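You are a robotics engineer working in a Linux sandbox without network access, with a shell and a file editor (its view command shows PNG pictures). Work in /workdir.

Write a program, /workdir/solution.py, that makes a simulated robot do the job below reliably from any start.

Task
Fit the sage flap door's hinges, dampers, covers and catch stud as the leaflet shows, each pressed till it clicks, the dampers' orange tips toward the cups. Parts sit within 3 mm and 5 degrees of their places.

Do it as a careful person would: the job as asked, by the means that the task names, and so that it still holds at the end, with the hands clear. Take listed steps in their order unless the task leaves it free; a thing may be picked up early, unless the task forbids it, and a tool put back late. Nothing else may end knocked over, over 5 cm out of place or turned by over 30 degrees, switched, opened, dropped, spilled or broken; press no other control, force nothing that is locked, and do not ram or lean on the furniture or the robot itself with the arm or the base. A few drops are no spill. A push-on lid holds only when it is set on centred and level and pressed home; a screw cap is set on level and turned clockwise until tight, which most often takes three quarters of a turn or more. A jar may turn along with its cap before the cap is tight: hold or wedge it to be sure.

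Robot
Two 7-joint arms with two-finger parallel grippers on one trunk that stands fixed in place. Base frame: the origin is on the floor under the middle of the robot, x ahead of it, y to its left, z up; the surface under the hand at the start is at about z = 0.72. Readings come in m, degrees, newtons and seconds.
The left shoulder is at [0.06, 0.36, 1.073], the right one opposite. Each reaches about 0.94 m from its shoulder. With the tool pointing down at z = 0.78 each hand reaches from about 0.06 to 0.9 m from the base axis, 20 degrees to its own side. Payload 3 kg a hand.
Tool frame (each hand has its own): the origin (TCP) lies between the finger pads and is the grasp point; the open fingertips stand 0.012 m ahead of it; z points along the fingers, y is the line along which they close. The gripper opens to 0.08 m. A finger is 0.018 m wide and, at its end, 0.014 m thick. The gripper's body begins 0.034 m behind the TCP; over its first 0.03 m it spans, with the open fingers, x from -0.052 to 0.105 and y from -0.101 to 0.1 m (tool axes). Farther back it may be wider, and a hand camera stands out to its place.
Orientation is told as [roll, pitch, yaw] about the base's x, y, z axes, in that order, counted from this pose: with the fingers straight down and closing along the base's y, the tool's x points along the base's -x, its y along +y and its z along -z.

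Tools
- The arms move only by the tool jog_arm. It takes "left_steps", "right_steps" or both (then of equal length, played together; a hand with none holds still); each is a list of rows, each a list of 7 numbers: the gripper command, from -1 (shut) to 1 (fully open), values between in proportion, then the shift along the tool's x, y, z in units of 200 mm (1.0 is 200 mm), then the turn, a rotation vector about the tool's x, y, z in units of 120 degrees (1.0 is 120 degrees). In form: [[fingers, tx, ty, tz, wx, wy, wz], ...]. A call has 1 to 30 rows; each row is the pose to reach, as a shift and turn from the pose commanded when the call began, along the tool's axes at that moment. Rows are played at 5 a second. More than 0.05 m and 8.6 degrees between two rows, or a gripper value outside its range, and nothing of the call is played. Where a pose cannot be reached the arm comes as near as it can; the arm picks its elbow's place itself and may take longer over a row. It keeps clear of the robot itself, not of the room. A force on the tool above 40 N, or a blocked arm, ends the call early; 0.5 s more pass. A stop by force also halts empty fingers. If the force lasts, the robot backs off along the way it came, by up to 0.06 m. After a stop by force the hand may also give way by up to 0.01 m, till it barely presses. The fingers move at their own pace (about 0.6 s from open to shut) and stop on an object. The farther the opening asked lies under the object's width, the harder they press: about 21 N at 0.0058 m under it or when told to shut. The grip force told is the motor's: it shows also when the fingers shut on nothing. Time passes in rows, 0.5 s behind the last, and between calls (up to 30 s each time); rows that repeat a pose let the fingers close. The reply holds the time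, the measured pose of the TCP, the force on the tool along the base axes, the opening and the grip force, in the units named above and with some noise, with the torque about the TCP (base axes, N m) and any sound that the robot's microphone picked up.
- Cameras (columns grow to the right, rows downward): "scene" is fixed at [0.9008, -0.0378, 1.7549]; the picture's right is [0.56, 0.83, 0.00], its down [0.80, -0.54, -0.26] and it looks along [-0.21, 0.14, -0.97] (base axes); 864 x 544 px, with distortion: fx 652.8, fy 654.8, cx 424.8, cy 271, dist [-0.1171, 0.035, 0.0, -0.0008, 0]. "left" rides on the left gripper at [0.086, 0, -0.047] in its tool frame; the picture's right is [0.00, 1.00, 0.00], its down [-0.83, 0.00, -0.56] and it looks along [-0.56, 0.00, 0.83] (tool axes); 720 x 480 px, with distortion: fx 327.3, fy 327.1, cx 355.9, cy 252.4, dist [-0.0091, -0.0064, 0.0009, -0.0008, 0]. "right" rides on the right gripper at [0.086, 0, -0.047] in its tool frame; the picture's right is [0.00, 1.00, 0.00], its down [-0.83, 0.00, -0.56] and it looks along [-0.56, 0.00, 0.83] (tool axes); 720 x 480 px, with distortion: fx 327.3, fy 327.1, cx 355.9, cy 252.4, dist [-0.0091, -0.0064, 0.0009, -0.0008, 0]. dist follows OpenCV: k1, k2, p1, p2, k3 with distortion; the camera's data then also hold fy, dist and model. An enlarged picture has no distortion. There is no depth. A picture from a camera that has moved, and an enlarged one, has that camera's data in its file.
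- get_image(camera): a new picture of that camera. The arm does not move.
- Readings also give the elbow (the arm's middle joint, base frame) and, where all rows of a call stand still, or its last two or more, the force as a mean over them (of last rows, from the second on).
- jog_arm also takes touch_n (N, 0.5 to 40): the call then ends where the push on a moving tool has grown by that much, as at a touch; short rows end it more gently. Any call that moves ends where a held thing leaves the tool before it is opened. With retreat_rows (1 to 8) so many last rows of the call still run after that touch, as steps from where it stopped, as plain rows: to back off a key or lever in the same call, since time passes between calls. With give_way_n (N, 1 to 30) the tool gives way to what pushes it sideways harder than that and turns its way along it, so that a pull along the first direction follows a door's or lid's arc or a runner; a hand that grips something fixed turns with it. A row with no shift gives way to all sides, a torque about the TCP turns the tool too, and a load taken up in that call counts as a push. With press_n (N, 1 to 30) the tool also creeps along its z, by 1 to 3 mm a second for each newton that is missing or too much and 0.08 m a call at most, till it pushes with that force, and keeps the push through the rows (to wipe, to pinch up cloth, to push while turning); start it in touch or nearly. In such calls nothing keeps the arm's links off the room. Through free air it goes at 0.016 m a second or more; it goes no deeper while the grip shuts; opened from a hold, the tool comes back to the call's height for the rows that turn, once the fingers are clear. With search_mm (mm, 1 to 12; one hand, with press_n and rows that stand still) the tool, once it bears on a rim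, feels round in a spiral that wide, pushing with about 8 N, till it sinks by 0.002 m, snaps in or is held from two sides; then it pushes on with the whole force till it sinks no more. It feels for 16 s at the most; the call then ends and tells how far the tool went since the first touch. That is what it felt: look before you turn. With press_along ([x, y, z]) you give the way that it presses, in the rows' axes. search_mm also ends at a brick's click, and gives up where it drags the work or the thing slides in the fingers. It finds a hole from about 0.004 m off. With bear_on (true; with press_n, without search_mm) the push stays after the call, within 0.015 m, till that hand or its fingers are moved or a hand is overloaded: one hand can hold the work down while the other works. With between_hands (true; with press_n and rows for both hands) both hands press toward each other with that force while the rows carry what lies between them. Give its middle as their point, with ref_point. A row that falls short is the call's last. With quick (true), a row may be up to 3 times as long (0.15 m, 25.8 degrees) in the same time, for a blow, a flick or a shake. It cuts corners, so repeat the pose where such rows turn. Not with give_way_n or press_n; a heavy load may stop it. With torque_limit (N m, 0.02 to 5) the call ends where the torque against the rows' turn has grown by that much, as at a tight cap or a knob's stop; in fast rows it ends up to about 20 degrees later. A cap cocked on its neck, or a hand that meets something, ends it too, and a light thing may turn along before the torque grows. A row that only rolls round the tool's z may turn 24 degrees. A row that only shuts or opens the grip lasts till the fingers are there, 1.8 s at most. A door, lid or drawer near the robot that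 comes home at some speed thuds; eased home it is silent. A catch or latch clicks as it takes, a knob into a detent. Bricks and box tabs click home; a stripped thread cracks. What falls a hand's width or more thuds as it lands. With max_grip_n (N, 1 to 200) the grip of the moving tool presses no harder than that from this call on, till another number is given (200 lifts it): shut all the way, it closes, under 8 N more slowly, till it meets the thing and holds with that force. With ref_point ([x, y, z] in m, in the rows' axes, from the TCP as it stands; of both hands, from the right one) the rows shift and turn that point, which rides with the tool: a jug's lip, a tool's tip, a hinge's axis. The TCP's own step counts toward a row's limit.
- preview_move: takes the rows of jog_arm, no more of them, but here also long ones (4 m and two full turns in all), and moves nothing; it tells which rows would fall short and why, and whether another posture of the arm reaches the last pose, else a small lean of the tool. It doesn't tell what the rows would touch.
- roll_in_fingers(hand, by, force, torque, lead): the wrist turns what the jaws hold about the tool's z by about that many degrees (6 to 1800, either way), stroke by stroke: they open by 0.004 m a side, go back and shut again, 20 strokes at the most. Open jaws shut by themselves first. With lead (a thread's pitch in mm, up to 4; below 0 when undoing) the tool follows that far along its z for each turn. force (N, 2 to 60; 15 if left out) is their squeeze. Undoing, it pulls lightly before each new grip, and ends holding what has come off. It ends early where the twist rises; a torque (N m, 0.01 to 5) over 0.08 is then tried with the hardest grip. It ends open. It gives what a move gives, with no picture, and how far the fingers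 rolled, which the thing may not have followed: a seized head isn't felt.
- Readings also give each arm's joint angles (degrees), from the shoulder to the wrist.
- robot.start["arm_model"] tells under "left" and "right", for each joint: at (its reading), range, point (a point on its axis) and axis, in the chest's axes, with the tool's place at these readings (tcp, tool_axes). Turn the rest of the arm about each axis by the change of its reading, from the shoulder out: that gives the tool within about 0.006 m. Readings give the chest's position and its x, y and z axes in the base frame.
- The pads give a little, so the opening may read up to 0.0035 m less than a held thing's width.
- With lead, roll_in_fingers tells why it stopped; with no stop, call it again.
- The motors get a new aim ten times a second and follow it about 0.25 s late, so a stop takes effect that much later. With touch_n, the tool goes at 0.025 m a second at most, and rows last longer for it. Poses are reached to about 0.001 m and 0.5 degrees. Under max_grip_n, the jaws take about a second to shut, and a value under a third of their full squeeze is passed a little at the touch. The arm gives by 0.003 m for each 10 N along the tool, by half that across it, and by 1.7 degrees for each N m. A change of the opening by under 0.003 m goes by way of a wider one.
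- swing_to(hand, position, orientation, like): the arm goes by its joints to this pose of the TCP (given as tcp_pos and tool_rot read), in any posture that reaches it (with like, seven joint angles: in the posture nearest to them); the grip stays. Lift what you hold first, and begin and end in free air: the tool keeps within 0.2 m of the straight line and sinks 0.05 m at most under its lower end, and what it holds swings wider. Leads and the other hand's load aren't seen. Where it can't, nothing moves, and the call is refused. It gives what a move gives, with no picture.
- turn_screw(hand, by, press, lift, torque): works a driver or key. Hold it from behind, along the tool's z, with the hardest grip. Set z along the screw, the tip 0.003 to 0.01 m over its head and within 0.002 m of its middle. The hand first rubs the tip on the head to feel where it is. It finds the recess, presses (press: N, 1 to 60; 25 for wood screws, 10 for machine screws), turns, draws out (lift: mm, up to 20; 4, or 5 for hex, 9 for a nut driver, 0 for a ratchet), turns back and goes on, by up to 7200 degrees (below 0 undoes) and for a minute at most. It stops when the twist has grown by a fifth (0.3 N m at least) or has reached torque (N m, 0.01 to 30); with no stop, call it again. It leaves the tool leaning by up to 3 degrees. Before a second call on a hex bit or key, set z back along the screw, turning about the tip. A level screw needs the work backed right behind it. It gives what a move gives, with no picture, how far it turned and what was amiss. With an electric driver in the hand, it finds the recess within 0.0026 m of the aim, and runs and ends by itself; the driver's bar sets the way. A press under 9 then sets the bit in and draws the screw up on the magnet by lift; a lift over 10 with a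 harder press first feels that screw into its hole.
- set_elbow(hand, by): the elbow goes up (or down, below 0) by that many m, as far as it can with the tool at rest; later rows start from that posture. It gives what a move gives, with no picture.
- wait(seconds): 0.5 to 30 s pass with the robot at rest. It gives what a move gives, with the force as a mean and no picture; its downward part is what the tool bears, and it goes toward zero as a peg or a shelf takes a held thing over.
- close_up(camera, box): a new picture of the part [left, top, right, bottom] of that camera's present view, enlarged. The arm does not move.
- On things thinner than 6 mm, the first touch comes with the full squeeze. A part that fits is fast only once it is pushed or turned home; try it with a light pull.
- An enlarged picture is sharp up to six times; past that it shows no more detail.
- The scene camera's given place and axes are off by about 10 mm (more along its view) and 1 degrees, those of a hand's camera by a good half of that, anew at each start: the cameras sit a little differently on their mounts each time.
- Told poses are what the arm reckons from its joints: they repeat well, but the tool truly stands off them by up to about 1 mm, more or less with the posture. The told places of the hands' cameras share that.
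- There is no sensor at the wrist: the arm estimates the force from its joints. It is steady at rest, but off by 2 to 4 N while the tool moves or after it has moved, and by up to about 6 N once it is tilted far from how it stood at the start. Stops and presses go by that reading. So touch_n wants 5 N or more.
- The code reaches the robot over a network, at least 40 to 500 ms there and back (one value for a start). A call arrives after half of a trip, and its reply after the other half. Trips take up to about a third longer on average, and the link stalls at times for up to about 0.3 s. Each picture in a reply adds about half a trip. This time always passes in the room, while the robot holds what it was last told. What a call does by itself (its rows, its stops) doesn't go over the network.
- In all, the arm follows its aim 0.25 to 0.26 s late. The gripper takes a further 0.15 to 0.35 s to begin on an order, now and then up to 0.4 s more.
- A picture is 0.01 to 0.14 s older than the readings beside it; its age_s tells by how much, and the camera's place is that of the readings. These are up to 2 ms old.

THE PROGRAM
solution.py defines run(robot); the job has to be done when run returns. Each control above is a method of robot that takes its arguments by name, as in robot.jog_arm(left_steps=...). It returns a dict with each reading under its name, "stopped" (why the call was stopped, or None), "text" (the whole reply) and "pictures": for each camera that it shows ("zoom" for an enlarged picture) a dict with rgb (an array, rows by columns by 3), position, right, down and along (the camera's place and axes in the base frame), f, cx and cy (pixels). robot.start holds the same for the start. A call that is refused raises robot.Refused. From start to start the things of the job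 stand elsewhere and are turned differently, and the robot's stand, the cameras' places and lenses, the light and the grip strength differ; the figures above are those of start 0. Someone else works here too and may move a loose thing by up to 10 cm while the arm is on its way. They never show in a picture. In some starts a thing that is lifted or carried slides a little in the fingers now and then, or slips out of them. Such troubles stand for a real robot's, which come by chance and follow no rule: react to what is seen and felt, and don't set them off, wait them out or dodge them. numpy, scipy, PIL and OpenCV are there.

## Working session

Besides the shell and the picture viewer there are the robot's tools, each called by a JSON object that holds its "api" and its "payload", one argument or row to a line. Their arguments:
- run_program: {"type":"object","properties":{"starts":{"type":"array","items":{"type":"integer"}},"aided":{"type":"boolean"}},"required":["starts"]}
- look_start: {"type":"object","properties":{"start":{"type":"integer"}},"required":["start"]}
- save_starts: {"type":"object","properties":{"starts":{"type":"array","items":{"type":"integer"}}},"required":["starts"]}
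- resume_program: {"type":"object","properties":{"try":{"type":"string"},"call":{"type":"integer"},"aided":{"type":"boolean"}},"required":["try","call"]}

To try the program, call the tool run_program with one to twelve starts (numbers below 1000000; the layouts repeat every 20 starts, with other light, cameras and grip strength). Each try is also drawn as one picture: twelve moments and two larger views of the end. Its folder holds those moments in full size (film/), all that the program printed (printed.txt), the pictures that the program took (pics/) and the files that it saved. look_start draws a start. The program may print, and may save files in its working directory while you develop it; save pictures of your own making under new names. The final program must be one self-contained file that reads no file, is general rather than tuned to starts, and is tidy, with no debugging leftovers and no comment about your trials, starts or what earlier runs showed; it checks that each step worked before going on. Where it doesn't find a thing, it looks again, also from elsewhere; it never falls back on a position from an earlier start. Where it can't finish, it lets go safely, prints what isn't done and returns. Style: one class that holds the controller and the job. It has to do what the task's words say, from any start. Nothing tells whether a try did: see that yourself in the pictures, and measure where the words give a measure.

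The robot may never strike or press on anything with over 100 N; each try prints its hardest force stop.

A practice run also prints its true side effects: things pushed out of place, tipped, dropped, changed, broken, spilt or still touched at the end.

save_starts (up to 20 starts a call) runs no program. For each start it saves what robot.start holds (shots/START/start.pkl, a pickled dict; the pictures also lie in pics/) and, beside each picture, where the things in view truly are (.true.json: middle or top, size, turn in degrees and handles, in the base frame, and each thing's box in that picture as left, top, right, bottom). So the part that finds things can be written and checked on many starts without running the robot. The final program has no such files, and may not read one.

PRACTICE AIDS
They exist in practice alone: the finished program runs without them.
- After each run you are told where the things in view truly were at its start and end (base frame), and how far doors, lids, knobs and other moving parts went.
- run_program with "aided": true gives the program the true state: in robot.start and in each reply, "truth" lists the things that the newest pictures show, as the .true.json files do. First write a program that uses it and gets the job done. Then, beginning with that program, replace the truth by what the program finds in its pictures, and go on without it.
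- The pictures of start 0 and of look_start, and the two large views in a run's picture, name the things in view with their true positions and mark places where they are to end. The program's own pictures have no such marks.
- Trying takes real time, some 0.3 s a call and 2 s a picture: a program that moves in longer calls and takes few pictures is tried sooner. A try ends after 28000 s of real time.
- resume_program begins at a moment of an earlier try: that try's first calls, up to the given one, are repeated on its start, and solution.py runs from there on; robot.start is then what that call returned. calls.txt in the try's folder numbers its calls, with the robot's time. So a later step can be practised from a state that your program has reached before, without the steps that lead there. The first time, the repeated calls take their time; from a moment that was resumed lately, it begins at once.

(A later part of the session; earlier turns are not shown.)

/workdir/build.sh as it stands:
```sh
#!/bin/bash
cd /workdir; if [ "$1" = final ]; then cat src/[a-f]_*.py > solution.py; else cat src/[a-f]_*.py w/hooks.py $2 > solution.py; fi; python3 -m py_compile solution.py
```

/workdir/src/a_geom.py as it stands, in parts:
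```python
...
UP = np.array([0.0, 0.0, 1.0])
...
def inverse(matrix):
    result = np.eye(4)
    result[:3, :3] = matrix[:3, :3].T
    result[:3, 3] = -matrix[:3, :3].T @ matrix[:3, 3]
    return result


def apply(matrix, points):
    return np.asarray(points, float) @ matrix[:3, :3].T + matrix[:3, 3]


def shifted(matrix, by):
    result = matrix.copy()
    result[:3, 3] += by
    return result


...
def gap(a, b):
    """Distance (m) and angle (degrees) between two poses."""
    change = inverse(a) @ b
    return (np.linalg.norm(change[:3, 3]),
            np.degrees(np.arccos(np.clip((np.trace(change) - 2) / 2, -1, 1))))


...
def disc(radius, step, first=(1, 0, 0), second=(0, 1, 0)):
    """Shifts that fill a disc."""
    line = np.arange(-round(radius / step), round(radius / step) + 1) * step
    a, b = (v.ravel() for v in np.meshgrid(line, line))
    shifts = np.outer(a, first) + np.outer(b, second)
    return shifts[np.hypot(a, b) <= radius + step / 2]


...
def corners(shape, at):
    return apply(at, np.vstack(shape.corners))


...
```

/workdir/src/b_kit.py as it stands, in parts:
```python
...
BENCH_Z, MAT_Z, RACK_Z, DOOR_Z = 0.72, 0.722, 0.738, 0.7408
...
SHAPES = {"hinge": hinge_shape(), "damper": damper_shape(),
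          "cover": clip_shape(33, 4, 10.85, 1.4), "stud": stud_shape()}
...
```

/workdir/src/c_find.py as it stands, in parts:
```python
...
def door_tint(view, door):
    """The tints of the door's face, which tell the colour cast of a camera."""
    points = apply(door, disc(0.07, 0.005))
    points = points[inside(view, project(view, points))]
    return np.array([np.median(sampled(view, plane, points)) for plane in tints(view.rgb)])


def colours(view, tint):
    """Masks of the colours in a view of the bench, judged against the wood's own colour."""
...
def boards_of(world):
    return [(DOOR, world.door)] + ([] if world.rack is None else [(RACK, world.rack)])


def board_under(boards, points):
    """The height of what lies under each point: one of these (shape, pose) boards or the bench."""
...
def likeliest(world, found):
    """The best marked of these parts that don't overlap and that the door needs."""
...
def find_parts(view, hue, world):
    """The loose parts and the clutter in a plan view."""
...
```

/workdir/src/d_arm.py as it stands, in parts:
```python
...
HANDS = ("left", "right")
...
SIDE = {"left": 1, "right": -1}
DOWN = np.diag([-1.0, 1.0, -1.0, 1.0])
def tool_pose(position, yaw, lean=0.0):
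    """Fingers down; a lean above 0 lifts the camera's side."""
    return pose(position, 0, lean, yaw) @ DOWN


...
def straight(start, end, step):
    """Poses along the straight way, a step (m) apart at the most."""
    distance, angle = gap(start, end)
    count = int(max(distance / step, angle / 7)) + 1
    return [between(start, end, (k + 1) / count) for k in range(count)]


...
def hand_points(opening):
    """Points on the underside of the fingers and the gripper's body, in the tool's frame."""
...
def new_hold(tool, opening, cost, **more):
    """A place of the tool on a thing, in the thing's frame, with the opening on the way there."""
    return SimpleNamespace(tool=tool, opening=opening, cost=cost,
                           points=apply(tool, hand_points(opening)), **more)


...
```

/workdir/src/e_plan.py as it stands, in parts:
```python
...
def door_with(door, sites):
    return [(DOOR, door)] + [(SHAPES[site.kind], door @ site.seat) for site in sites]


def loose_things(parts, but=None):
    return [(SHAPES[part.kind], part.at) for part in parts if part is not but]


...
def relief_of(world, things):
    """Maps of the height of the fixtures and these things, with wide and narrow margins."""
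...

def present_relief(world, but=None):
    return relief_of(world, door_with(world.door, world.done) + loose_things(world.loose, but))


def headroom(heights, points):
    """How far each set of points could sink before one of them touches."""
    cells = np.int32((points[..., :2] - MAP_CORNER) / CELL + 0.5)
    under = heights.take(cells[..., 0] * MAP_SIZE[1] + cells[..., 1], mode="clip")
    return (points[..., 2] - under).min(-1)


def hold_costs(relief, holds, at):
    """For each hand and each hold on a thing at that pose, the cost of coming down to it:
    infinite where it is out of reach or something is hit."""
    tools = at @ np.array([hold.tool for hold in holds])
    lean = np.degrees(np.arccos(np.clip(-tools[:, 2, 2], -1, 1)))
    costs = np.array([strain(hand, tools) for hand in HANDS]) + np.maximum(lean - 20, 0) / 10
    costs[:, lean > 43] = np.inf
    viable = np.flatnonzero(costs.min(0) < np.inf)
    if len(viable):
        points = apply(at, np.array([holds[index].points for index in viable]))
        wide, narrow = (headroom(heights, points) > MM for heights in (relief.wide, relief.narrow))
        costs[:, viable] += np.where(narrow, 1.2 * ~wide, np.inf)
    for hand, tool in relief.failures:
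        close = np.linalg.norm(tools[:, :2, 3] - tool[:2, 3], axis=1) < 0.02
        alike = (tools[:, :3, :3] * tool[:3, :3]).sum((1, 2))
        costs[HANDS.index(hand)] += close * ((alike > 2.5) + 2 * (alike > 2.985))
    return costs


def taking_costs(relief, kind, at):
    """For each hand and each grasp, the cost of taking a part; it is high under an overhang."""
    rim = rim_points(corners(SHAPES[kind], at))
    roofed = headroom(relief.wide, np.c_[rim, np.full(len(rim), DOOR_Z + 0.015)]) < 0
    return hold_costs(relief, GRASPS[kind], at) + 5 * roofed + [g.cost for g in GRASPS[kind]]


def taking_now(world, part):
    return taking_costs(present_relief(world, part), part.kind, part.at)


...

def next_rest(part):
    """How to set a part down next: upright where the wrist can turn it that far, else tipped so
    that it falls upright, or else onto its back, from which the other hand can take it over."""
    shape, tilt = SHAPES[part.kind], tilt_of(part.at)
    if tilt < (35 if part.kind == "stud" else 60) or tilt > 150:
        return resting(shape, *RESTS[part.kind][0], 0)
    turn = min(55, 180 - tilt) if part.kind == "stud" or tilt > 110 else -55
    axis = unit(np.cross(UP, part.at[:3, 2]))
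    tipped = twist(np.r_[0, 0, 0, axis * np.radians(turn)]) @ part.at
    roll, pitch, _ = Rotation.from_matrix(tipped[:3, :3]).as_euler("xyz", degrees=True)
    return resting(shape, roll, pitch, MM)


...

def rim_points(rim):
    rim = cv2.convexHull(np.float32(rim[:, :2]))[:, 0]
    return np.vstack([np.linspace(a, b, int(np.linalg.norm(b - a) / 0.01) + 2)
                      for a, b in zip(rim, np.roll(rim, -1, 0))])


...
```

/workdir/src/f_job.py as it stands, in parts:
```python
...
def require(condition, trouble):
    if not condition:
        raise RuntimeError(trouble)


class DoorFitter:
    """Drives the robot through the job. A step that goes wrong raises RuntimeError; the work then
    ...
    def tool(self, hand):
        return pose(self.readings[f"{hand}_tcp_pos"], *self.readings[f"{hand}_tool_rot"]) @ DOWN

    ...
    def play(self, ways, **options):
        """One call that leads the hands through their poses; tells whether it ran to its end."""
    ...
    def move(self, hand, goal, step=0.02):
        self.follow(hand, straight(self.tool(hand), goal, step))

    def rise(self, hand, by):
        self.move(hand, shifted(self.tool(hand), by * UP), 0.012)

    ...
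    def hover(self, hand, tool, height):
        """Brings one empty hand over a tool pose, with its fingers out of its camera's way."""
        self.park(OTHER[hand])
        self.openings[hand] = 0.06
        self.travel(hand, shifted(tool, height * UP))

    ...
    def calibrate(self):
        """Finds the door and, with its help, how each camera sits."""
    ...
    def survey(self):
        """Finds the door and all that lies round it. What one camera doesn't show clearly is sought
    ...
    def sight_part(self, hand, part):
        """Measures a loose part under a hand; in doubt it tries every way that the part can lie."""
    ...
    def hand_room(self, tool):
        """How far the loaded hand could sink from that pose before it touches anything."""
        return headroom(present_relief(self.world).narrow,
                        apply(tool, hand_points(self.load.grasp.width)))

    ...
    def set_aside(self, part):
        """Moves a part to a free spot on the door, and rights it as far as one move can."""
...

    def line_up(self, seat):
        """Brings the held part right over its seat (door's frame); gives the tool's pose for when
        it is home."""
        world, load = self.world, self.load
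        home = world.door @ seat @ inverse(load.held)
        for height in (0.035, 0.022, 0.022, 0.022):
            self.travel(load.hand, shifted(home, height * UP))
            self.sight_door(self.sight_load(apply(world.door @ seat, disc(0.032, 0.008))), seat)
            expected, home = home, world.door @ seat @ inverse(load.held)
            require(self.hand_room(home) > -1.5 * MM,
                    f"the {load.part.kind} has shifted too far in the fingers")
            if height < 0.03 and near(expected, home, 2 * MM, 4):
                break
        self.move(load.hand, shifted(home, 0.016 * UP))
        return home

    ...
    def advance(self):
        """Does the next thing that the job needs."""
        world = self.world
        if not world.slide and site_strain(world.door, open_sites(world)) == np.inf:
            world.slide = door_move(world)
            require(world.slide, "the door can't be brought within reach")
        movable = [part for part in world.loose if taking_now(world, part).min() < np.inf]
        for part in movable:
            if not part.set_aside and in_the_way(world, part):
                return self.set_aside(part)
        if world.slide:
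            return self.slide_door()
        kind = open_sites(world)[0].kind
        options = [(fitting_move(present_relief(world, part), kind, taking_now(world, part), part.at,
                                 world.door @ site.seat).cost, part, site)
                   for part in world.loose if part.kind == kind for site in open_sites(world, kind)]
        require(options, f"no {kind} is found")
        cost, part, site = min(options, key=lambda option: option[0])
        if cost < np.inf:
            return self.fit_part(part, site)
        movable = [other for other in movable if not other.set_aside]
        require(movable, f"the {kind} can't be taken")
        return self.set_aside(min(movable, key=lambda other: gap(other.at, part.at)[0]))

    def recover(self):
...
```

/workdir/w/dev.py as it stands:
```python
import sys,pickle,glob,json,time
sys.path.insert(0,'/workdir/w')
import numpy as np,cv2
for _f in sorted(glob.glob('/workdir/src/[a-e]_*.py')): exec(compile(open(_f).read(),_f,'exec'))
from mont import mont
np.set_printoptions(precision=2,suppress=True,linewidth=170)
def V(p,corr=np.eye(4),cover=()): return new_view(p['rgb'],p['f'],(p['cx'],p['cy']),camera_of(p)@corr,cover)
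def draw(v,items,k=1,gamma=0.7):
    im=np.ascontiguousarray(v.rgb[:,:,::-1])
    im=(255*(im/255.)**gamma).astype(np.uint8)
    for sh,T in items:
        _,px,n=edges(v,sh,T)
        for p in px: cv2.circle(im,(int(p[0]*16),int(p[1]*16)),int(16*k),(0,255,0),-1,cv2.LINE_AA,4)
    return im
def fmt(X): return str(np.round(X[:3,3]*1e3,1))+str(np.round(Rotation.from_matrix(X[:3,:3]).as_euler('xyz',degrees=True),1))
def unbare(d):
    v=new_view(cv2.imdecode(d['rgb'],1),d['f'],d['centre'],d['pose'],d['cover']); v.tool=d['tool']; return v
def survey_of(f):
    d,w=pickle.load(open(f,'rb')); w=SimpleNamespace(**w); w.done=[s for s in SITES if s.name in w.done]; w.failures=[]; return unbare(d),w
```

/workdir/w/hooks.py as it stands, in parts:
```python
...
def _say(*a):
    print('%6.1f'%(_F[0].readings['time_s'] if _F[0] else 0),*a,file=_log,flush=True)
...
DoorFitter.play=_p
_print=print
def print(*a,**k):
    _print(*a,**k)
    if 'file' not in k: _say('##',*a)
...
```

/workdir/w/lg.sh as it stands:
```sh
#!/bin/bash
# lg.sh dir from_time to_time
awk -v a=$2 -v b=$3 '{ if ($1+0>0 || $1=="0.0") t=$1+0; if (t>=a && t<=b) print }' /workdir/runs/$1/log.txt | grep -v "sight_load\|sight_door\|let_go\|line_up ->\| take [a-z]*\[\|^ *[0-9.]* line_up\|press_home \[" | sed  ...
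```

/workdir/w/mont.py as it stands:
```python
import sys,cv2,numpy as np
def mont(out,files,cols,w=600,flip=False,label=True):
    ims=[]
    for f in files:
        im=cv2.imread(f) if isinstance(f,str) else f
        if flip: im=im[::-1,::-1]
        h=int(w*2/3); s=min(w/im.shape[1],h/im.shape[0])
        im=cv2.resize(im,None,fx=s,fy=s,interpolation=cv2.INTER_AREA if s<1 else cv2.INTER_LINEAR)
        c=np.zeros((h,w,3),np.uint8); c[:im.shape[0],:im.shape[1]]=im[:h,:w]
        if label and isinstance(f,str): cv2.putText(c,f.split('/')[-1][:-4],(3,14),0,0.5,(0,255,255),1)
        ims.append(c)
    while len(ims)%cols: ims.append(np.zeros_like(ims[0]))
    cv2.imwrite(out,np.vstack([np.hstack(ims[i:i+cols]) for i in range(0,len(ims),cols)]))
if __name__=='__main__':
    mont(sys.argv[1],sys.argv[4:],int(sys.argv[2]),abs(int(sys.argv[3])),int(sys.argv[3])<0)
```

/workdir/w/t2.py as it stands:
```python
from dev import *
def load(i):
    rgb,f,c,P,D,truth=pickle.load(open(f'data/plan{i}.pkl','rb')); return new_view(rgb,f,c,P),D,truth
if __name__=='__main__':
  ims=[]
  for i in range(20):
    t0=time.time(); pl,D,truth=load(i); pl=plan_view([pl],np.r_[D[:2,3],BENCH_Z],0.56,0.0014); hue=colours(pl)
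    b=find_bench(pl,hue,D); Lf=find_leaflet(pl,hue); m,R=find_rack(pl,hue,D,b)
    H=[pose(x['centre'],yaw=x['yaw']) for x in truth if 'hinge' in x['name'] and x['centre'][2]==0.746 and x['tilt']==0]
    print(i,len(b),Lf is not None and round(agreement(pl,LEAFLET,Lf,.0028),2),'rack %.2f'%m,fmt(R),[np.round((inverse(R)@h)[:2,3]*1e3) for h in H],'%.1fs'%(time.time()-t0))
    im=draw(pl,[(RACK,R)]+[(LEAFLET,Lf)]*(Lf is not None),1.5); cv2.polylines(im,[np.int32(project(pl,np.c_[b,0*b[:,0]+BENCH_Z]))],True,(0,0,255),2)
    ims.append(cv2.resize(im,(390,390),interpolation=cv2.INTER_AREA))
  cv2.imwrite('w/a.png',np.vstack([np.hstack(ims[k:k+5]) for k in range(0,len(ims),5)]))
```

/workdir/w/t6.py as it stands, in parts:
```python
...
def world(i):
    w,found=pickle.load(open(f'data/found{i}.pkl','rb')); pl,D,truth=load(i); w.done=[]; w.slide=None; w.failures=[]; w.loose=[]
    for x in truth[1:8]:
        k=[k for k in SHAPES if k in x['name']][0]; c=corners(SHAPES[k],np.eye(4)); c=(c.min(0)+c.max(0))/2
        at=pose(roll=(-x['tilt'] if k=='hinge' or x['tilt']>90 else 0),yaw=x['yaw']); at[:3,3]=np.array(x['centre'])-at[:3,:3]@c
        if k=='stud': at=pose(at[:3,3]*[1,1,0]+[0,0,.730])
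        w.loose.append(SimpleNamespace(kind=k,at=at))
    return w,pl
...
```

```bash
cd /workdir && w/lg.sh 017_start5 70 200 260; tail -8 runs/017_start5/printed.txt | cut -c1-200
```

```text
 76.5 fit o011_site 0.81 [775.3 -61.1 740.2 | 0.4 -0.1 -52.7]
 76.5 fit o012_leaflet 0.80 [815.5 125.0 719.5 | 0.0 -0.0 -53.6]
 76.5 fit o013_rack 0.66 [460.0 183.7 738.2 | -0.0 0.0 -45.1]
 76.5 parts o014_survey 19s door [775.2 -61.1 740.8 | 0.0 0.0 -52.7] clutter 13 
 hinge[610.2 130.8 737.4 | -17.1 -0.3 5.0] 0.65 
 hinge[568.5 -99.2 737.3 | -17.3 1.5 47.7] 0.51 
 damper[349.7 61.3 729.7 | 1.1 -0.4 70.9] 0.66 
 damper[504.9 -2.8 729.7 | 0.8 0.1 150.5] 0.62 
 cover[431.1 -5.2 731.6 | -0.0 3.6 31.9] 0.61 
 cover[585.8 -180.5 731.6 | -0.1 3.9 44.2] 0.57 
 stud[426.2 237.6 730.0 | 0.7 0.1 0.0] 0.49
 107.6 sight_part left damper[349.7 61.3 729.7 | 1.1 -0.4 70.9]
 107.6 fit o015_damper 0.64 [349.9 61.3 728.6 | 0.7 -0.1 70.7]
 107.6 fit o016_damper 0.64 [349.9 61.3 728.6 | 0.7 -0.1 70.7]
 110.1 play left 3 {} left [-0.6 0.7 -0.4] 0.4deg z 769.6 F [-1.0, -1.9, 0.6] w 0.0
 111.3 play left 3 {} left [0. 0. 0.1] 0.1deg z 769.7 F [-0.76, -1.61, 0.32] w 0.0
 113.2 play left 5 {'touch_n': 5} left [ 0.3 -0.8 4. ] 0.1deg z 755.0 F [-1.4, -0.6, 2.1] w 0.0 TOUCH
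 114.9 play left 5 {'press_n': 5} left [0. 1.5 0. ] 0.1deg z 755.0 F [-1.1, 2.3, 5.4] w 0.0
 116.2 play left 3 {} left [-0.1 -0.7 -1. ] 0.1deg z 774.0 F [-1.3, -1.6, -0.3] w 0.0
 118.5 sight_part left damper[352.0 42.4 728.6 | 0.7 -0.1 70.7]
 118.5 fit o017_damper 0.63 [351.9 45.5 728.3 | 0.2 -0.0 71.0]
 118.5 fit o018_damper 0.63 [351.9 45.5 728.3 | 0.2 -0.1 71.1]
 118.5 ## damper 5 left 4.0 [-1.1, 2.3, 5.4] asked [ 2.1 -18.9 0. ] [349.9 61.3 728.6 | 0.7 -0.1 70.7] [351.9 45.5 728.3 | 0.2 -0.0 71.0]
 121.7 sight_part left cover[431.1 -5.2 731.6 | -0.0 3.6 31.9]
 121.7 fit o019_cover 0.65 [431.7 -5.2 730.7 | 0.6 1.7 31.1]
 121.7 fit o020_cover 0.65 [431.7 -5.2 730.7 | 0.6 1.7 31.1]
 124.1 play left 3 {} left [ 0.1 0.5 -0.6] 0.4deg z 761.7 F [-0.8, -1.7, 0.2] w 0.0
 125.3 play left 3 {} left [0. 0. 0.] 0.0deg z 761.7 F [-0.76, -1.66, 0.31] w 0.0
 127.2 play left 5 {'touch_n': 5} left [0.4 0.6 3.9] 0.2deg z 747.2 F [-1.1, -0.6, 2.0] w 0.0 TOUCH
 128.7 play left 4 {'press_n': 5} left [-0.8 -0.6 -0.1] 0.1deg z 747.1 F [-4.3, 1.4, 6.5] w 0.0
 129.9 play left 3 {} left [ 0.3 0.1 -1.5] 0.1deg z 765.6 F [-1.2, -1.2, -0.2] w 0.0
 132.2 sight_part left cover[442.2 -15.7 730.7 | 0.6 1.7 31.1]
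 132.2 fit o021_cover 0.65 [440.2 -14.5 730.3 | 0.8 0.9 31.0]
 132.2 fit o022_cover 0.66 [440.2 -14.6 730.2 | 0.7 1.0 30.9]
 132.2 ## cover 5 left 3.9 [-4.3, 1.4, 6.5] asked [ 10.5 -10.5 0. ] [431.7 -5.2 730.7 | 0.6 1.7 31.1] [440.2 -14.5 730.3 | 0.8 0.9 31.0]
 135.5 sight_part left damper[351.9 45.5 728.3 | 0.2 -0.0 71.0]
 135.5 fit o023_damper 0.64 [351.9 45.5 728.4 | 0.1 -0.1 71.0]
 135.5 fit o024_damper 0.64 [351.9 45.5 728.4 | 0.1 -0.1 71.0]
 138.0 play left 3 {} left [ 0.4 -0.6 -0.5] 0.5deg z 769.2 F [0.4, 0.7, 1.6] w 0.0
 139.2 play left 3 {} left [0. 0. 0.] 0.0deg z 769.2 F [0.37, 0.55, 1.61] w 0.0
 141.0 play left 5 {'touch_n': 9} left [ 0.7 -0.1 4.7] 0.2deg z 755.4 F [-0.7, -0.6, 1.1] w 0.0036 stops so far: 1, the hardest at 40 N stopped in row 5 (left hand): the force on the tool passed its limit at 40 N (the readings are from after the stop); the com
 142.3 play left 4 {'press_n': 9} left [-6.2 5.9 -0.3] 0.1deg z 755.1 F [-0.8, 1.0, 0.8] w 0.0 stops so far: 2, the hardest at 40 N stopped in row 4 (left hand): the force on the tool passed its limit at 40 N (the readings are from after the stop); the command
 143.6 play left 3 {} left [ 0.1 0.2 -0.2] 0.0deg z 774.9 F [-0.6, 0.0, 0.7] w 0.0 stops so far: 2, the hardest at 40 N
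 144.9 play left 3 {} left [ 0.1 0.4 -0.5] 0.1deg z 804.2 F [-0.8, 0.3, -0.5] w 0.0605 stops so far: 2, the hardest at 40 N
 145.9 play left 2 {} left [0.2 0.1 0.7] 0.4deg z 805.4 F [-0.4, -0.4, -0.7] w 0.0605 stops so far: 2, the hardest at 40 N
 145.9 sight_part left damper[362.4 35.0 728.4 | 0.1 -0.1 71.0]
 145.9 fit o025_damper 0.21 [362.4 36.4 729.1 | 0.2 -0.3 71.2]
 145.9 fit o026_damper 0.65 [357.7 41.7 728.1 | 0.2 -0.1 70.9]
 145.9 ## damper 9 left 4.7 [-0.8, 1.0, 0.8] asked [ 10.5 -10.5 0. ] [351.9 45.5 728.4 | 0.1 -0.1 71.0] [357.7 41.7 728.1 | 0.2 -0.1 70.9]
 148.1 play left 4 {} left [ 0. -0.5 0.3] 0.2deg z 805.7 F [-2.3, -0.8, 0.5] w 0.0605 stops so far: 2, the hardest at 40 N
 149.2 play left 2 {} left [ 0. 0.3 -0.3] 0.4deg z 796.4 F [-1.4, -1.4, 0.7] w 0.0605 stops so far: 2, the hardest at 40 N
 149.2 sight_part left cover[440.2 -14.5 730.3 | 0.8 0.9 31.0]
 149.2 fit o027_cover 0.66 [440.6 -14.6 729.5 | 1.9 0.4 31.3]
 149.2 fit o028_cover 0.66 [440.6 -14.6 729.5 | 1.9 0.4 31.3]
 151.7 play left 3 {} left [-0.4 -0.4 0.1] 0.3deg z 761.2 F [-0.3, -1.0, 0.4] w 0.0 stops so far: 2, the hardest at 40 N
 152.9 play left 3 {} left [0. 0. 0.] 0.0deg z 761.2 F [-0.24, -0.78, 0.19] w 0.0 stops so far: 2, the hardest at 40 N
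 154.8 play left 5 {'touch_n': 9} left [ 0.7 -0.6 5.1] 0.3deg z 747.2 F [-0.3, -0.7, 2.3] w 0.0 stops so far: 2, the hardest at 40 N TOUCH
 156.3 play left 4 {'press_n': 9} left [-3.5 4.2 0.5] 0.4deg z 747.7 F [-0.6, 0.6, 0.2] w 0.0 stops so far: 3, the hardest at 40 N stopped in row 4 (left hand): the force on the tool passed its limit at 40 N (the readings are from after the stop); the commande
 157.6 play left 3 {} left [-0.4 -0.4 0.2] 0.1deg z 767.9 F [-0.7, -0.9, -1.1] w 0.0 stops so far: 3, the hardest at 40 N
 158.8 play left 3 {} left [ 0.4 0.7 -0.1] 0.2deg z 796.0 F [-1.4, -1.0, -0.4] w 0.0605 stops so far: 3, the hardest at 40 N
 159.9 play left 2 {} left [ 0.2 -0.3 -0.2] 0.2deg z 795.9 F [-0.9, 0.4, -0.6] w 0.0605 stops so far: 3, the hardest at 40 N
 159.9 sight_part left cover[451.1 -25.1 729.5 | 1.9 0.4 31.3]
 159.9 fit o029_cover 0.71 [448.4 -21.2 728.8 | 1.6 -1.6 32.5]
 159.9 fit o030_cover 0.71 [448.2 -21.0 729.1 | 1.8 -1.5 32.5]
 159.9 ## cover 9 left 5.1 [-0.6, 0.6, 0.2] asked [ 10.5 -10.5 0. ] [440.6 -14.6 729.5 | 1.9 0.4 31.3] [448.4 -21.2 728.8 | 1.6 -1.6 32.5]
damper 5 left 4.0 [-1.1, 2.3, 5.4] asked [  2.1 -18.9   0. ] [349.9 61.3 728.6 | 0.7 -0.1 70.7] [351.9 45.5 728.3 | 0.2 -0.0 71.0]
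cover 5 left 3.9 [-4.3, 1.4, 6.5] asked [ 10.5 -10.5   0. ] [431.7 -5.2 730.7 | 0.6 1.7 31.1] [440.2 -14.5 730.3 | 0.8 0.9 31.0]
damper 9 left 4.7 [-0.8, 1.0, 0.8] asked [ 10.5 -10.5   0. ] [351.9 45.5 728.4 | 0.1 -0.1 71.0] [357.7 41.7 728.1 | 0.2 -0.1 70.9]
cover 9 left 5.1 [-0.6, 0.6, 0.2] asked [ 10.5 -10.5   0. ] [440.6 -14.6 729.5 | 1.9 0.4 31.3] [448.4 -21.2 728.8 | 1.6 -1.6 32.5]
```

```bash
cd /workdir && cat > w/x2.py <<'E'
def run(robot):
    f=DoorFitter(robot); f.troubles=(RuntimeError,robot.Refused); f.calibrate(); f.survey(); w=f.world
    rng=np.random.default_rng(int(abs(robot.start['left_tcp_pos'][0])*1e4))
    for kind in ('damper','cover'):
      p=sorted([p for p in w.loose if p.kind==kind],key=lambda p:-taking_now(w,p).min())[-1]
      h=HANDS[int(p.at[1,3]<0)]; s=SIDE[h]
      for k in range(8):
        if k%2==0: a=rng.uniform(0,6.28); d=0.02*np.array([np.cos(a),np.sin(a),0])
        else: d=-d
        yaw=-45*s+rng.uniform(-50,50)
        top=corners(SHAPES[kind],p.at)[:,2].max()
        f.hover(h,tool_pose([*p.at[:2,3],top+0.012],yaw),0.05)
        try: f.sight_part(h,p)
        except RuntimeError as e: print(e); break
        if k: print('  got',np.round((p.at-a0)[:2,3]*1e3,1),'%.0fdeg'%gap(p.at,a0)[1])
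        a0=p.at
        top=corners(SHAPES[kind],p.at)[:,2].max(); t=tool_pose([*p.at[:2,3],top+0.012],yaw)
        f.openings[h]=0.004; f.move(h,shifted(t,0.015*UP)); f.move(h,shifted(t,0.003*UP),0.006)
        ok=f.play({h:[f.tool(h)]*5+straight(f.tool(h),shifted(f.tool(h),d),0.002)},press_n=4)
        print(kind,ok,f.readings[h+'_contact_force'],'asked',np.round(d[:2]*1e3,1),'z %.1f'%((f.tool(h)-t)[2,3]*1e3))
        f.rise(h,0.02); p.at=shifted(p.at,d*.8)
E
python3 - <<'E'
import sys; sys.path.insert(0,'w'); from ed import *
sub('w/hooks.py',"_print=print\n","""_park=DoorFitter.park
def _pk(self,*hands):
    t=self.readings['time_s']; _park(self,*hands)
    if self.readings['time_s']>t:
        for h in hands: _say('     parked',h,np.round(self.readings[h+'_joint angles']).astype(int).tolist(),self.readings[h+'_elbow'])
DoorFitter.park=_pk
_print=print
""")
E
./build.sh dev w/x2.py
```

```text
(no output)
```

{"api": "run_program", "payload": {
  "starts": [1,3]
}}

```text
start 1: the program ran to its end; ended at 328 s after 160 calls; force stops 2, the hardest at 40 N; side effects: none; picture: runs/018_start1/film.png
truly, at the start (base frame, m): sage flap door middle [0.51, -0.116, 0.731], turned -91.0 degrees; press-in hinge middle [0.411, 0.155, 0.746], turned -90.0 degrees; soft-close damper middle [0.293, -0.156, 0.731], turned -7.0 degrees; arm cover middle [0.331, -0.318, 0.727], turned -61.0 degrees; press-in hinge middle [0.541, 0.155, 0.746], turned -90.0 degrees; soft-close damper middle [0.306, 0.033, 0.731], turned 85.0 degrees; arm cover middle [0.373, 0.07, 0.729], turned 32.0 degrees; catch stud middle [0.25, 0.064, 0.73], turned 59.0 degrees; flap door leaflet middle [0.785, -0.034, 0.794], turned -88.0 degrees; surge cartridge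 middle [0.535, -0.495, 0.732], turned -90.0 degrees; yellow socket breaker middle [0.664, -0.505, 0.761], turned -90.0 degrees; black leakage switch middle [0.775, -0.44, 0.761], turned -90.0 degrees; green light breaker middle [0.664, -0.555, 0.761], turned -90.0 degrees; surge protector base middle [0.775, -0.5, 0.749], turned -90.0 degrees; green earth bar middle [0.523, -0.58, 0.731], turned -90.0 degrees
truly, at the end (base frame, m): sage flap door middle [0.51, -0.116, 0.731], turned -91.0 degrees; press-in hinge middle [0.411, 0.155, 0.746], turned -90.0 degrees; soft-close damper middle [0.29, -0.154, 0.731], turned -7.0 degrees; arm cover middle [0.331, -0.318, 0.727], turned -61.0 degrees; press-in hinge middle [0.541, 0.155, 0.746], turned -90.0 degrees; arm cover middle [0.366, 0.087, 0.727], turned 32.0 degrees; blue neutral bar middle [0.523, -0.68, 0.731], turned -90.0 degrees; flap door leaflet middle [0.785, -0.034, 0.794], turned -88.0 degrees; green earth bar middle [0.523, -0.58, 0.731], turned -90.0 degrees
damper True [-0.3, 0.9, 1.6] asked [  8.2 -18.2] z 0.7
  got [  6.2 -14.4] 1deg
damper True [0.4, 1.9, 3.4] asked [-8.2 18.2] z 0.9
  got [-7.2 14.2] 0deg
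damper True [0.7, 1.2, 4.2] asked [-15.6  12.6] z 1.3
  got [-14.2  10.6] 0deg
damper True [-2.3, 1.4, 4.8] asked [ 15.6 -12.6] z 1.3
  got [11.2 -8.5] 0deg
damper True [-1.6, 0.0, 5.6] asked [11.8 16.1] z 0.4
  got [11.  16.3] 0deg
damper True [-0.9, 1.4, 3.8] asked [-11.8 -16.1] z 0.5
  got [ -9.9 -14.8] 0deg
damper True [0.5, 1.4, 3.8] asked [-18.9  -6.5] z 0.8
  got [-16.3  -6.6] 1deg
damper True [-2.4, 1.7, 4.7] asked [18.9  6.5] z 0.9
cover True [2.1, -2.3, 3.9] asked [-10.6  17. ] z -0.0
  got [-6.2  6.2] 1deg
cover True [-1.6, 4.0, 5.2] asked [ 10.6 -17. ] z 0.3
  got [ 5.  -8.6] 2deg
cover True [-0.7, 2.8, 4.1] asked [  8.7 -18. ] z 0.0
  got [ 3. -8.] 2deg
cover True [2.1, -1.9, 3.1] asked [-8.7 18. ] z -0.7
  got [-4.9  6.1] 1deg
cover True [1.5, -1.3, 3.6] asked [-11.6  16.3] z -2.3
  got [-6.4  9.3] 2deg
cover False [0.1, 0.3, -0.5] asked [ 11.6 -16.3] z -1.3
  got [ 2.6 -3.5] 2deg
cover True [0.6, -2.5, 4.8] asked [ 1. 20.] z -0.9
  got [ 1.  14.8] 1deg
cover False [0.3, 0.2, -0.8] asked [ -1. -20.] z 0.3

start 3: the program ran to its end; ended at 298 s after 156 calls; force stops 0; side effects: none; picture: runs/018_start3/film.png
truly, at the start (base frame, m): sage flap door middle [0.634, -0.02, 0.731], turned -37.0 degrees; press-in hinge middle [0.393, 0.117, 0.746], turned -45.0 degrees; soft-close damper middle [0.287, 0.048, 0.731], turned -165.0 degrees; arm cover middle [0.484, -0.123, 0.727], turned 47.0 degrees; press-in hinge middle [0.485, 0.209, 0.746], turned -45.0 degrees; soft-close damper middle [0.434, -0.076, 0.731], turned -2.0 degrees; arm cover middle [0.618, -0.243, 0.727], turned 67.0 degrees; catch stud middle [0.522, -0.159, 0.73], turned 15.0 degrees; flap door leaflet middle [0.867, 0.235, 0.794], turned -42.0 degrees
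truly, at the end (base frame, m): sage flap door middle [0.634, -0.02, 0.731], turned -37.0 degrees; press-in hinge middle [0.393, 0.117, 0.746], turned -45.0 degrees; soft-close damper middle [0.287, 0.048, 0.731], turned -165.0 degrees; arm cover middle [0.483, -0.121, 0.727], turned 47.0 degrees; press-in hinge middle [0.485, 0.209, 0.746], turned -45.0 degrees; soft-close damper middle [0.431, -0.072, 0.731], turned -2.0 degrees; arm cover middle [0.618, -0.243, 0.727], turned 67.0 degrees; catch stud middle [0.522, -0.159, 0.73], turned 15.0 degrees
damper True [1.7, -0.5, 2.7] asked [-12.4  15.7] z -0.5
  got [-11.7  15.9] 0deg
damper True [-1.5, 1.6, 3.3] asked [ 12.4 -15.7] z -0.3
  got [ 11.8 -15.1] 1deg
damper True [-3.6, 2.8, 4.9] asked [ 16.1 -11.8] z -0.7
  got [11.7 -8.5] 1deg
damper True [2.1, -1.1, 4.9] asked [-16.1  11.8] z -0.9
  got [-15.2  12. ] 1deg
damper True [-3.3, 1.7, 3.8] asked [19.3 -5.3] z -0.3
  got [18.5 -5.4] 0deg
damper True [1.9, 0.0, 4.1] asked [-19.3   5.3] z -0.4
  got [-18.4   5.9] 0deg
damper True [-3.1, 3.9, 3.3] asked [  9.6 -17.5] z -0.5
  got [  9.3 -18. ] 0deg
damper True [1.0, -1.2, 3.2] asked [-9.6 17.5] z -0.2
cover True [0.8, 5.2, 2.9] asked [ -3.1 -19.8] z -0.4
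  got [ -3.6 -19.1] 1deg
cover True [-1.8, -1.0, 1.8] asked [ 3.1 19.8] z -0.5
  got [ 3.  19.8] 0deg
cover True [2.3, 0.0, 2.6] asked [-20.  -0.] z -0.9
  got [-20.7  -0.3] 0deg
cover True [-3.3, 0.8, 6.3] asked [20.  0.] z -0.7
  got [19.6  0.4] 0deg
cover True [-2.3, -1.8, 5.4] asked [ 3.2 19.7] z -0.6
  got [ 3.3 19.9] 1deg
cover True [-2.2, 1.9, 3.5] asked [ -3.2 -19.7] z -0.7
  got [ -4.1 -18.8] 0deg
cover True [-0.5, 2.3, 3.2] asked [ -0.1 -20. ] z -0.6
  got [  0.  -18.9] 1deg
cover True [0.2, -0.9, 4.5] asked [ 0.1 20. ] z -0.9
```

```bash
cd /workdir && cat w/ed.py; grep -n "^def \|^[A-Z_]* *=" src/a_geom.py; sed -n '/^def disc/,/^$/p' src/a_geom.py; cat w/t6.py
```

```text
def sub(f,*pairs):
    f='/workdir/'+f; s=open(f).read()
    for a,b in zip(pairs[::2],pairs[1::2]):
        assert s.count(a)==1,(f,a,s.count(a)); s=s.replace(a,b)
    open(f,'w').write(s)
def cut(f,a,b,new):
    f='/workdir/'+f; s=open(f).read(); assert s.count(a)==1,(a,s.count(a)); i=s.index(a); k=s.index(b,i+1) if b else len(s)
    open(f,'w').write(s[:i]+new+s[k:])
17:MM = 0.001
18:UP = np.array([0.0, 0.0, 1.0])
23:def pose(position=(0, 0, 0), roll=0.0, pitch=0.0, yaw=0.0):
30:def twist(vector):
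38:def untwist(matrix):
42:def inverse(matrix):
49:def apply(matrix, points):
53:def shifted(matrix, by):
59:def turned(matrix, degrees):
66:def between(a, b, share):
70:def yaw_of(matrix):
74:def tilt_of(matrix):
78:def gap(a, b):
85:def near(a, b, distance, degrees):
89:def unit(vectors):
94:def disc(radius, step, first=(1, 0, 0), second=(0, 1, 0)):
104:def new_shape(spacing=1.5):
113:def add_edge(shape, start, end, first, second, fillet=0.0, crease=True, piece=None):
121:def add_solid(shape, corners, normals):
126:def add_prism(shape, section, span, axis=2, fillet=0.0, creases=True, edges=True):
143:def add_box(shape, x, y, z, **options):
147:def add_lathe(shape, origin, profile, axis=2, sides=24):
174:def add_hole(shape, centre, radius, sides=24):
182:def merged(things):
196:def corners(shape, at):
200:def hides(shape, points, eye, owners=-1):
214:def outline(shape, eye):
229:def resting(shape, roll, pitch, height):
238:def new_view(rgb, f, centre, camera, cover=()):
244:def camera_of(picture):
251:def project(view, points):
256:def scale(view, point):
261:def inside(view, pixels, margin=3):
265:def ground(view, pixels, height):
272:def crop(view, points, margin):
281:def plan_view(views, middle, radius, grain):
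300:def piece_hull(view, piece, at):
304:def silhouette(view, things, margin=0.0):
317:def slopes_of(view, blur):
330:def crispness(gx, gy, nx, ny):
337:def edge_maps(view, blur):
348:def edges(view, shape, at):
362:def match(view, shape, at, reach):
385:def misfit(relative, points, planes):
391:def weights(off, worth, reach):
395:def firmness(shift, turn, frame=np.eye(4)):
402:def agreement(view, shape, at, within=0.5 * MM):
409:def closedness(view, shape, at):
419:def fit(view, shape, start, firm, reaches):
434:def calibrated(views, seen, door, shape):
460:def scan(view, shape, starts, shifts, step):
482:def leading(ranked, count, step):
493:def best_fit(view, shape, starts, firm, reaches=(3, 2, 1.4, 1, 0.7)):
500:def locate(view, shape, starts, shifts, firm):
def disc(radius, step, first=(1, 0, 0), second=(0, 1, 0)):
    """Shifts that fill a disc."""
    line = np.arange(-round(radius / step), round(radius / step) + 1) * step
    a, b = (v.ravel() for v in np.meshgrid(line, line))
    shifts = np.outer(a, first) + np.outer(b, second)
    return shifts[np.hypot(a, b) <= radius + step / 2]

from t2 import *
import copy
def world(i):
    w,found=pickle.load(open(f'data/found{i}.pkl','rb')); pl,D,truth=load(i); w.done=[]; w.slide=None; w.failures=[]; w.loose=[]
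    for x in truth[1:8]:
        k=[k for k in SHAPES if k in x['name']][0]; c=corners(SHAPES[k],np.eye(4)); c=(c.min(0)+c.max(0))/2
        at=pose(roll=(-x['tilt'] if k=='hinge' or x['tilt']>90 else 0),yaw=x['yaw']); at[:3,3]=np.array(x['centre'])-at[:3,:3]@c
        if k=='stud': at=pose(at[:3,3]*[1,1,0]+[0,0,.730])
        w.loose.append(SimpleNamespace(kind=k,at=at))
    return w,pl
def lean(g): return round(tilt_of(g.tool@DOWN))
ims=[]
for i in [int(a) for a in sys.argv[1:]] or range(20):
    t0=time.time(); w,pl=world(i); o=[]; slide=None; D0=w.door; P0=[(SHAPES[p.kind],p.at) for p in w.loose]
    s=float(site_strain(w.door,SITES)); o.append('%.1f'%s)
    if s==np.inf:
        slide=w.slide=door_move(w)
        if slide is None: print(i,'NO SLIDE'); continue
        d=inverse(w.door)@slide.goal; o.append('slide(%d,%d,%d)'%(d[0,3]*1e3,d[1,3]*1e3,yaw_of(d))+str({h[0]:tuple(int(v) for v in g.tool[:2,3]*1e3) for h,g in slide.holds.items()}).replace(' ',''))
    goal=slide.goal if slide else w.door
    keep=np.vstack([apply(h.tool,hand_points(h.opening)) for h in slide.holds.values()]) if slide else ()
    def aside(p,sites):
        m=spare_move(w,p,taking_now(w,p))
        if m.cost==np.inf: o.append('FAIL-aside-'+p.kind); return False
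        o.append('aside-%s%s%s'%(p.kind[0],m.hand[0].upper(),'' if m.grasp.fits else '*')); p.at=m.target; return True
    for p in w.loose:
        if in_the_way(w,p): aside(p,open_sites(w,p.kind))
    if slide:
        for p in w.loose:
            if on_door(w,p): p.at=goal@inverse(w.door)@p.at
        im=draw(pl,[(DOOR,goal)]+[(SHAPES[p.kind],p.at) for p in w.loose],1.5)
        for h in slide.holds.values():
            for q in project(pl,apply(goal@h.tool,hand_points(h.opening))): cv2.circle(im,tuple(q.astype(int)),1,(0,0,255),-1)
        ims.append(cv2.resize(im[350:1350,250:1250],(480,480),interpolation=cv2.INTER_AREA)); w.door=goal; w.slide=None
    for site in SITES:
        for k in range(3):
            c=[(fitting_move(present_relief(w,p),p.kind,taking_now(w,p),p.at,w.door@s.seat),p,s) for p in w.loose if p.kind==site.kind for s in open_sites(w,site.kind)]
            m,p,s=min(c,key=lambda e:e[0].cost)
            if m.cost<np.inf or not aside(p,[s]): break
        w.loose=[q for q in w.loose if q is not p]; w.done.append(s)
        o.append('%s%s%s%d:%.1f'%(s.name[0],s.name[-1],m.hand[0].upper(),lean(m.grasp),m.cost) if m.cost<np.inf else 'FAIL-'+s.name)
    print(i,*o,'%.0fs'%(time.time()-t0),flush=True)
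if ims:
    ims+=[0*ims[0]]*(-len(ims)%4); cv2.imwrite('w/a.png',np.vstack([np.hstack(ims[k:k+4]) for k in range(0,len(ims),4)]))
```

```bash
cd /workdir && python3 - <<'E'
import sys; sys.path.insert(0,'w'); from ed import *
sub('src/e_plan.py','''def present_relief(world, but=None):
    return relief_of(world, door_with(world.door, world.done) + loose_things(world.loose, but))
''','''def present_relief(world, *but):
    return relief_of(world, door_with(world.door, world.done) + loose_things(world.loose, *but))
''','''def loose_things(parts, but=None):
    return [(SHAPES[part.kind], part.at) for part in parts if part is not but]
''','''def loose_things(parts, *but):
    return [(SHAPES[part.kind], part.at) for part in parts if id(part) not in map(id, but)]
''','''def taking_now(world, part):
    return taking_costs(present_relief(world, part), part.kind, part.at)
''','''def taking_now(world, part, *but):
    return taking_costs(present_relief(world, part, *but), part.kind, part.at)
''','''def next_rest(part):''','''def dragging_move(world, part):
    """The cheapest way to drag a hemmed-in part by its top to where it can be taken."""
    relief, boards = present_relief(world, part), boards_of(world)
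    points, place = corners(SHAPES[part.kind], part.at), part.at[:3, 3]
    top = np.r_[place[:2], points[:, 2].max() + 0.012]
    holds = [new_hold(inverse(part.at) @ tool_pose(top + aside, yaw), 0.004, 100 * norm(aside))
             for aside in disc(0.006, 0.006) for yaw in range(0, 360, 30)]
    rim = rim_points(points, points[:, 2].min() + 0.005)
    best = SimpleNamespace(cost=np.inf)
    for shift in disc(0.032, 0.008):
        way = [shifted(part.at, share * shift) for share in (0, 0.7, 1)]
        if (headroom(relief.narrow, np.linspace(rim, rim + shift, 4)[1:]).min() > 0
                and (board_under(boards, points + shift) == board_under(boards, place[None])).all()
                and cv2.pointPolygonTest(world.bench, tuple(way[-1][:2, 3]), True) > 0.025):
            costs = (np.max([hold_costs(relief, holds, at) for at in way], axis=0)
                     + [hold.cost for hold in holds] + 30 * norm(shift)
                     + sum(taking_costs(relief, part.kind, at).min() for at in way[1:]))
            hand, hold = np.unravel_index(costs.argmin(), costs.shape)
            if costs.min() < best.cost:
                best = SimpleNamespace(cost=costs.min(), hand=HANDS[hand], hold=holds[hold],
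                                       shift=shift)
    return best


def next_rest(part):''','''def rim_points(rim):
    rim = cv2.convexHull(np.float32(rim[:, :2]))[:, 0]
    return np.vstack([np.linspace(a, b, int(np.linalg.norm(b - a) / 0.01) + 2)
                      for a, b in zip(rim, np.roll(rim, -1, 0))])
''','''def rim_points(points, *height):
    """Points along the rim of these as seen from above; in space if a height is given."""
    rim = [np.r_[corner, height] for corner in cv2.convexHull(np.float32(points[:, :2]))[:, 0]]
    return np.vstack([np.linspace(a, b, int(norm(b - a) / 0.01) + 2)
                      for a, b in zip(rim, np.roll(rim, -1, 0))])
''','''    rim = rim_points(corners(SHAPES[kind], at))
    roofed = headroom(relief.wide, np.c_[rim, np.full(len(rim), DOOR_Z + 0.015)]) < 0
''','''    roofed = headroom(relief.wide, rim_points(corners(SHAPES[kind], at), DOOR_Z + 0.015)) < 0
''')
sub('src/f_job.py','''                        apply(tool, hand_points(self.load.grasp.width)))''','''                        apply(tool, hand_points(self.load.grasp.width + 0.006)))''',
'''    def line_up(self, seat):''','''    def drag(self, part):
        """Drags a part that the fingers can't get round to where there is room for them."""
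        move = dragging_move(self.world, part)
        require(move.cost < np.inf, f"the {part.kind} can't be taken")
        self.hover(move.hand, part.at @ move.hold.tool, 0.05)
        self.sight_part(move.hand, part)
        self.openings[move.hand] = move.hold.opening
        for height in (0.015, 0.003):
            self.move(move.hand, shifted(part.at @ move.hold.tool, height * UP), 0.006)
        tool = self.tool(move.hand)
        way = [tool] * 5 + straight(tool, shifted(tool, move.shift), 0.002)
        self.play({move.hand: way}, press_n=4)
        self.rise(move.hand, 0.03)
        self.survey()

    def line_up(self, seat):''','''        movable = [other for other in movable if not other.set_aside]
        require(movable, f"the {kind} can't be taken")
        return self.set_aside(min(movable, key=lambda other: gap(other.at, part.at)[0]))
''','''        for other in sorted(movable, key=lambda other: other is not part):
            if taking_now(world, part, other).min() < np.inf:
                require(not other.set_aside, f"the {kind} can't be brought to its place")
                return self.set_aside(other)
        return self.drag(part)
''')
import glob,re
for f in glob.glob('src/*.py'):
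    s=open(f).read(); s=s.replace('np.linalg.norm(','norm('); open(f,'w').write(s)
E
head -20 src/a_geom.py; grep -n "norm\b" src/*.py | grep -v "norm(" 
```

```text
"""Fits the hinges, dampers, covers and catch stud of the flap door.

Things are found by laying the edges of their shapes on the pictures: roughly with the scene
camera, then closely with the camera of the hand that works on them.
"""
import collections
import contextlib
import functools
import itertools
from types import SimpleNamespace

import cv2
import numpy as np
from scipy.spatial import KDTree
from scipy.spatial.transform import Rotation

MM = 0.001
UP = np.array([0.0, 0.0, 1.0])
```

```bash
cd /workdir && sed -i 's/^import numpy as np$/import numpy as np\nfrom numpy.linalg import norm/' src/a_geom.py && cat > w/t10.py <<'E'
from dev import *
v,w=survey_of('/workdir/runs/016_start65/o062_survey.pkl')
hue=colours(v,door_tint(v,w.door))
parts,cl=find_parts(v,hue,w); w.loose=likeliest(w,parts); w.clutter=cl
p=[p for p in w.loose if p.kind=='damper' and p.at[0,3]<0.4][0]
t=time.time(); m=dragging_move(w,p); print(time.time()-t,m.cost,m.hand,m.shift*1e3,fmt(p.at),fmt(p.at@m.hold.tool@DOWN))
E
cd w && export OMP_NUM_THREADS=1 OPENBLAS_NUM_THREADS=1 && python3 t10.py && cd .. && ./build.sh
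```

```text
1.4010956287384033 2.2370691486961185 left [-24.  -8.  -0.] [351.2  61.9 729.5][-1.1 -0.5 70.8] [351.2  61.9 756.2][0. 0. 0.]
```

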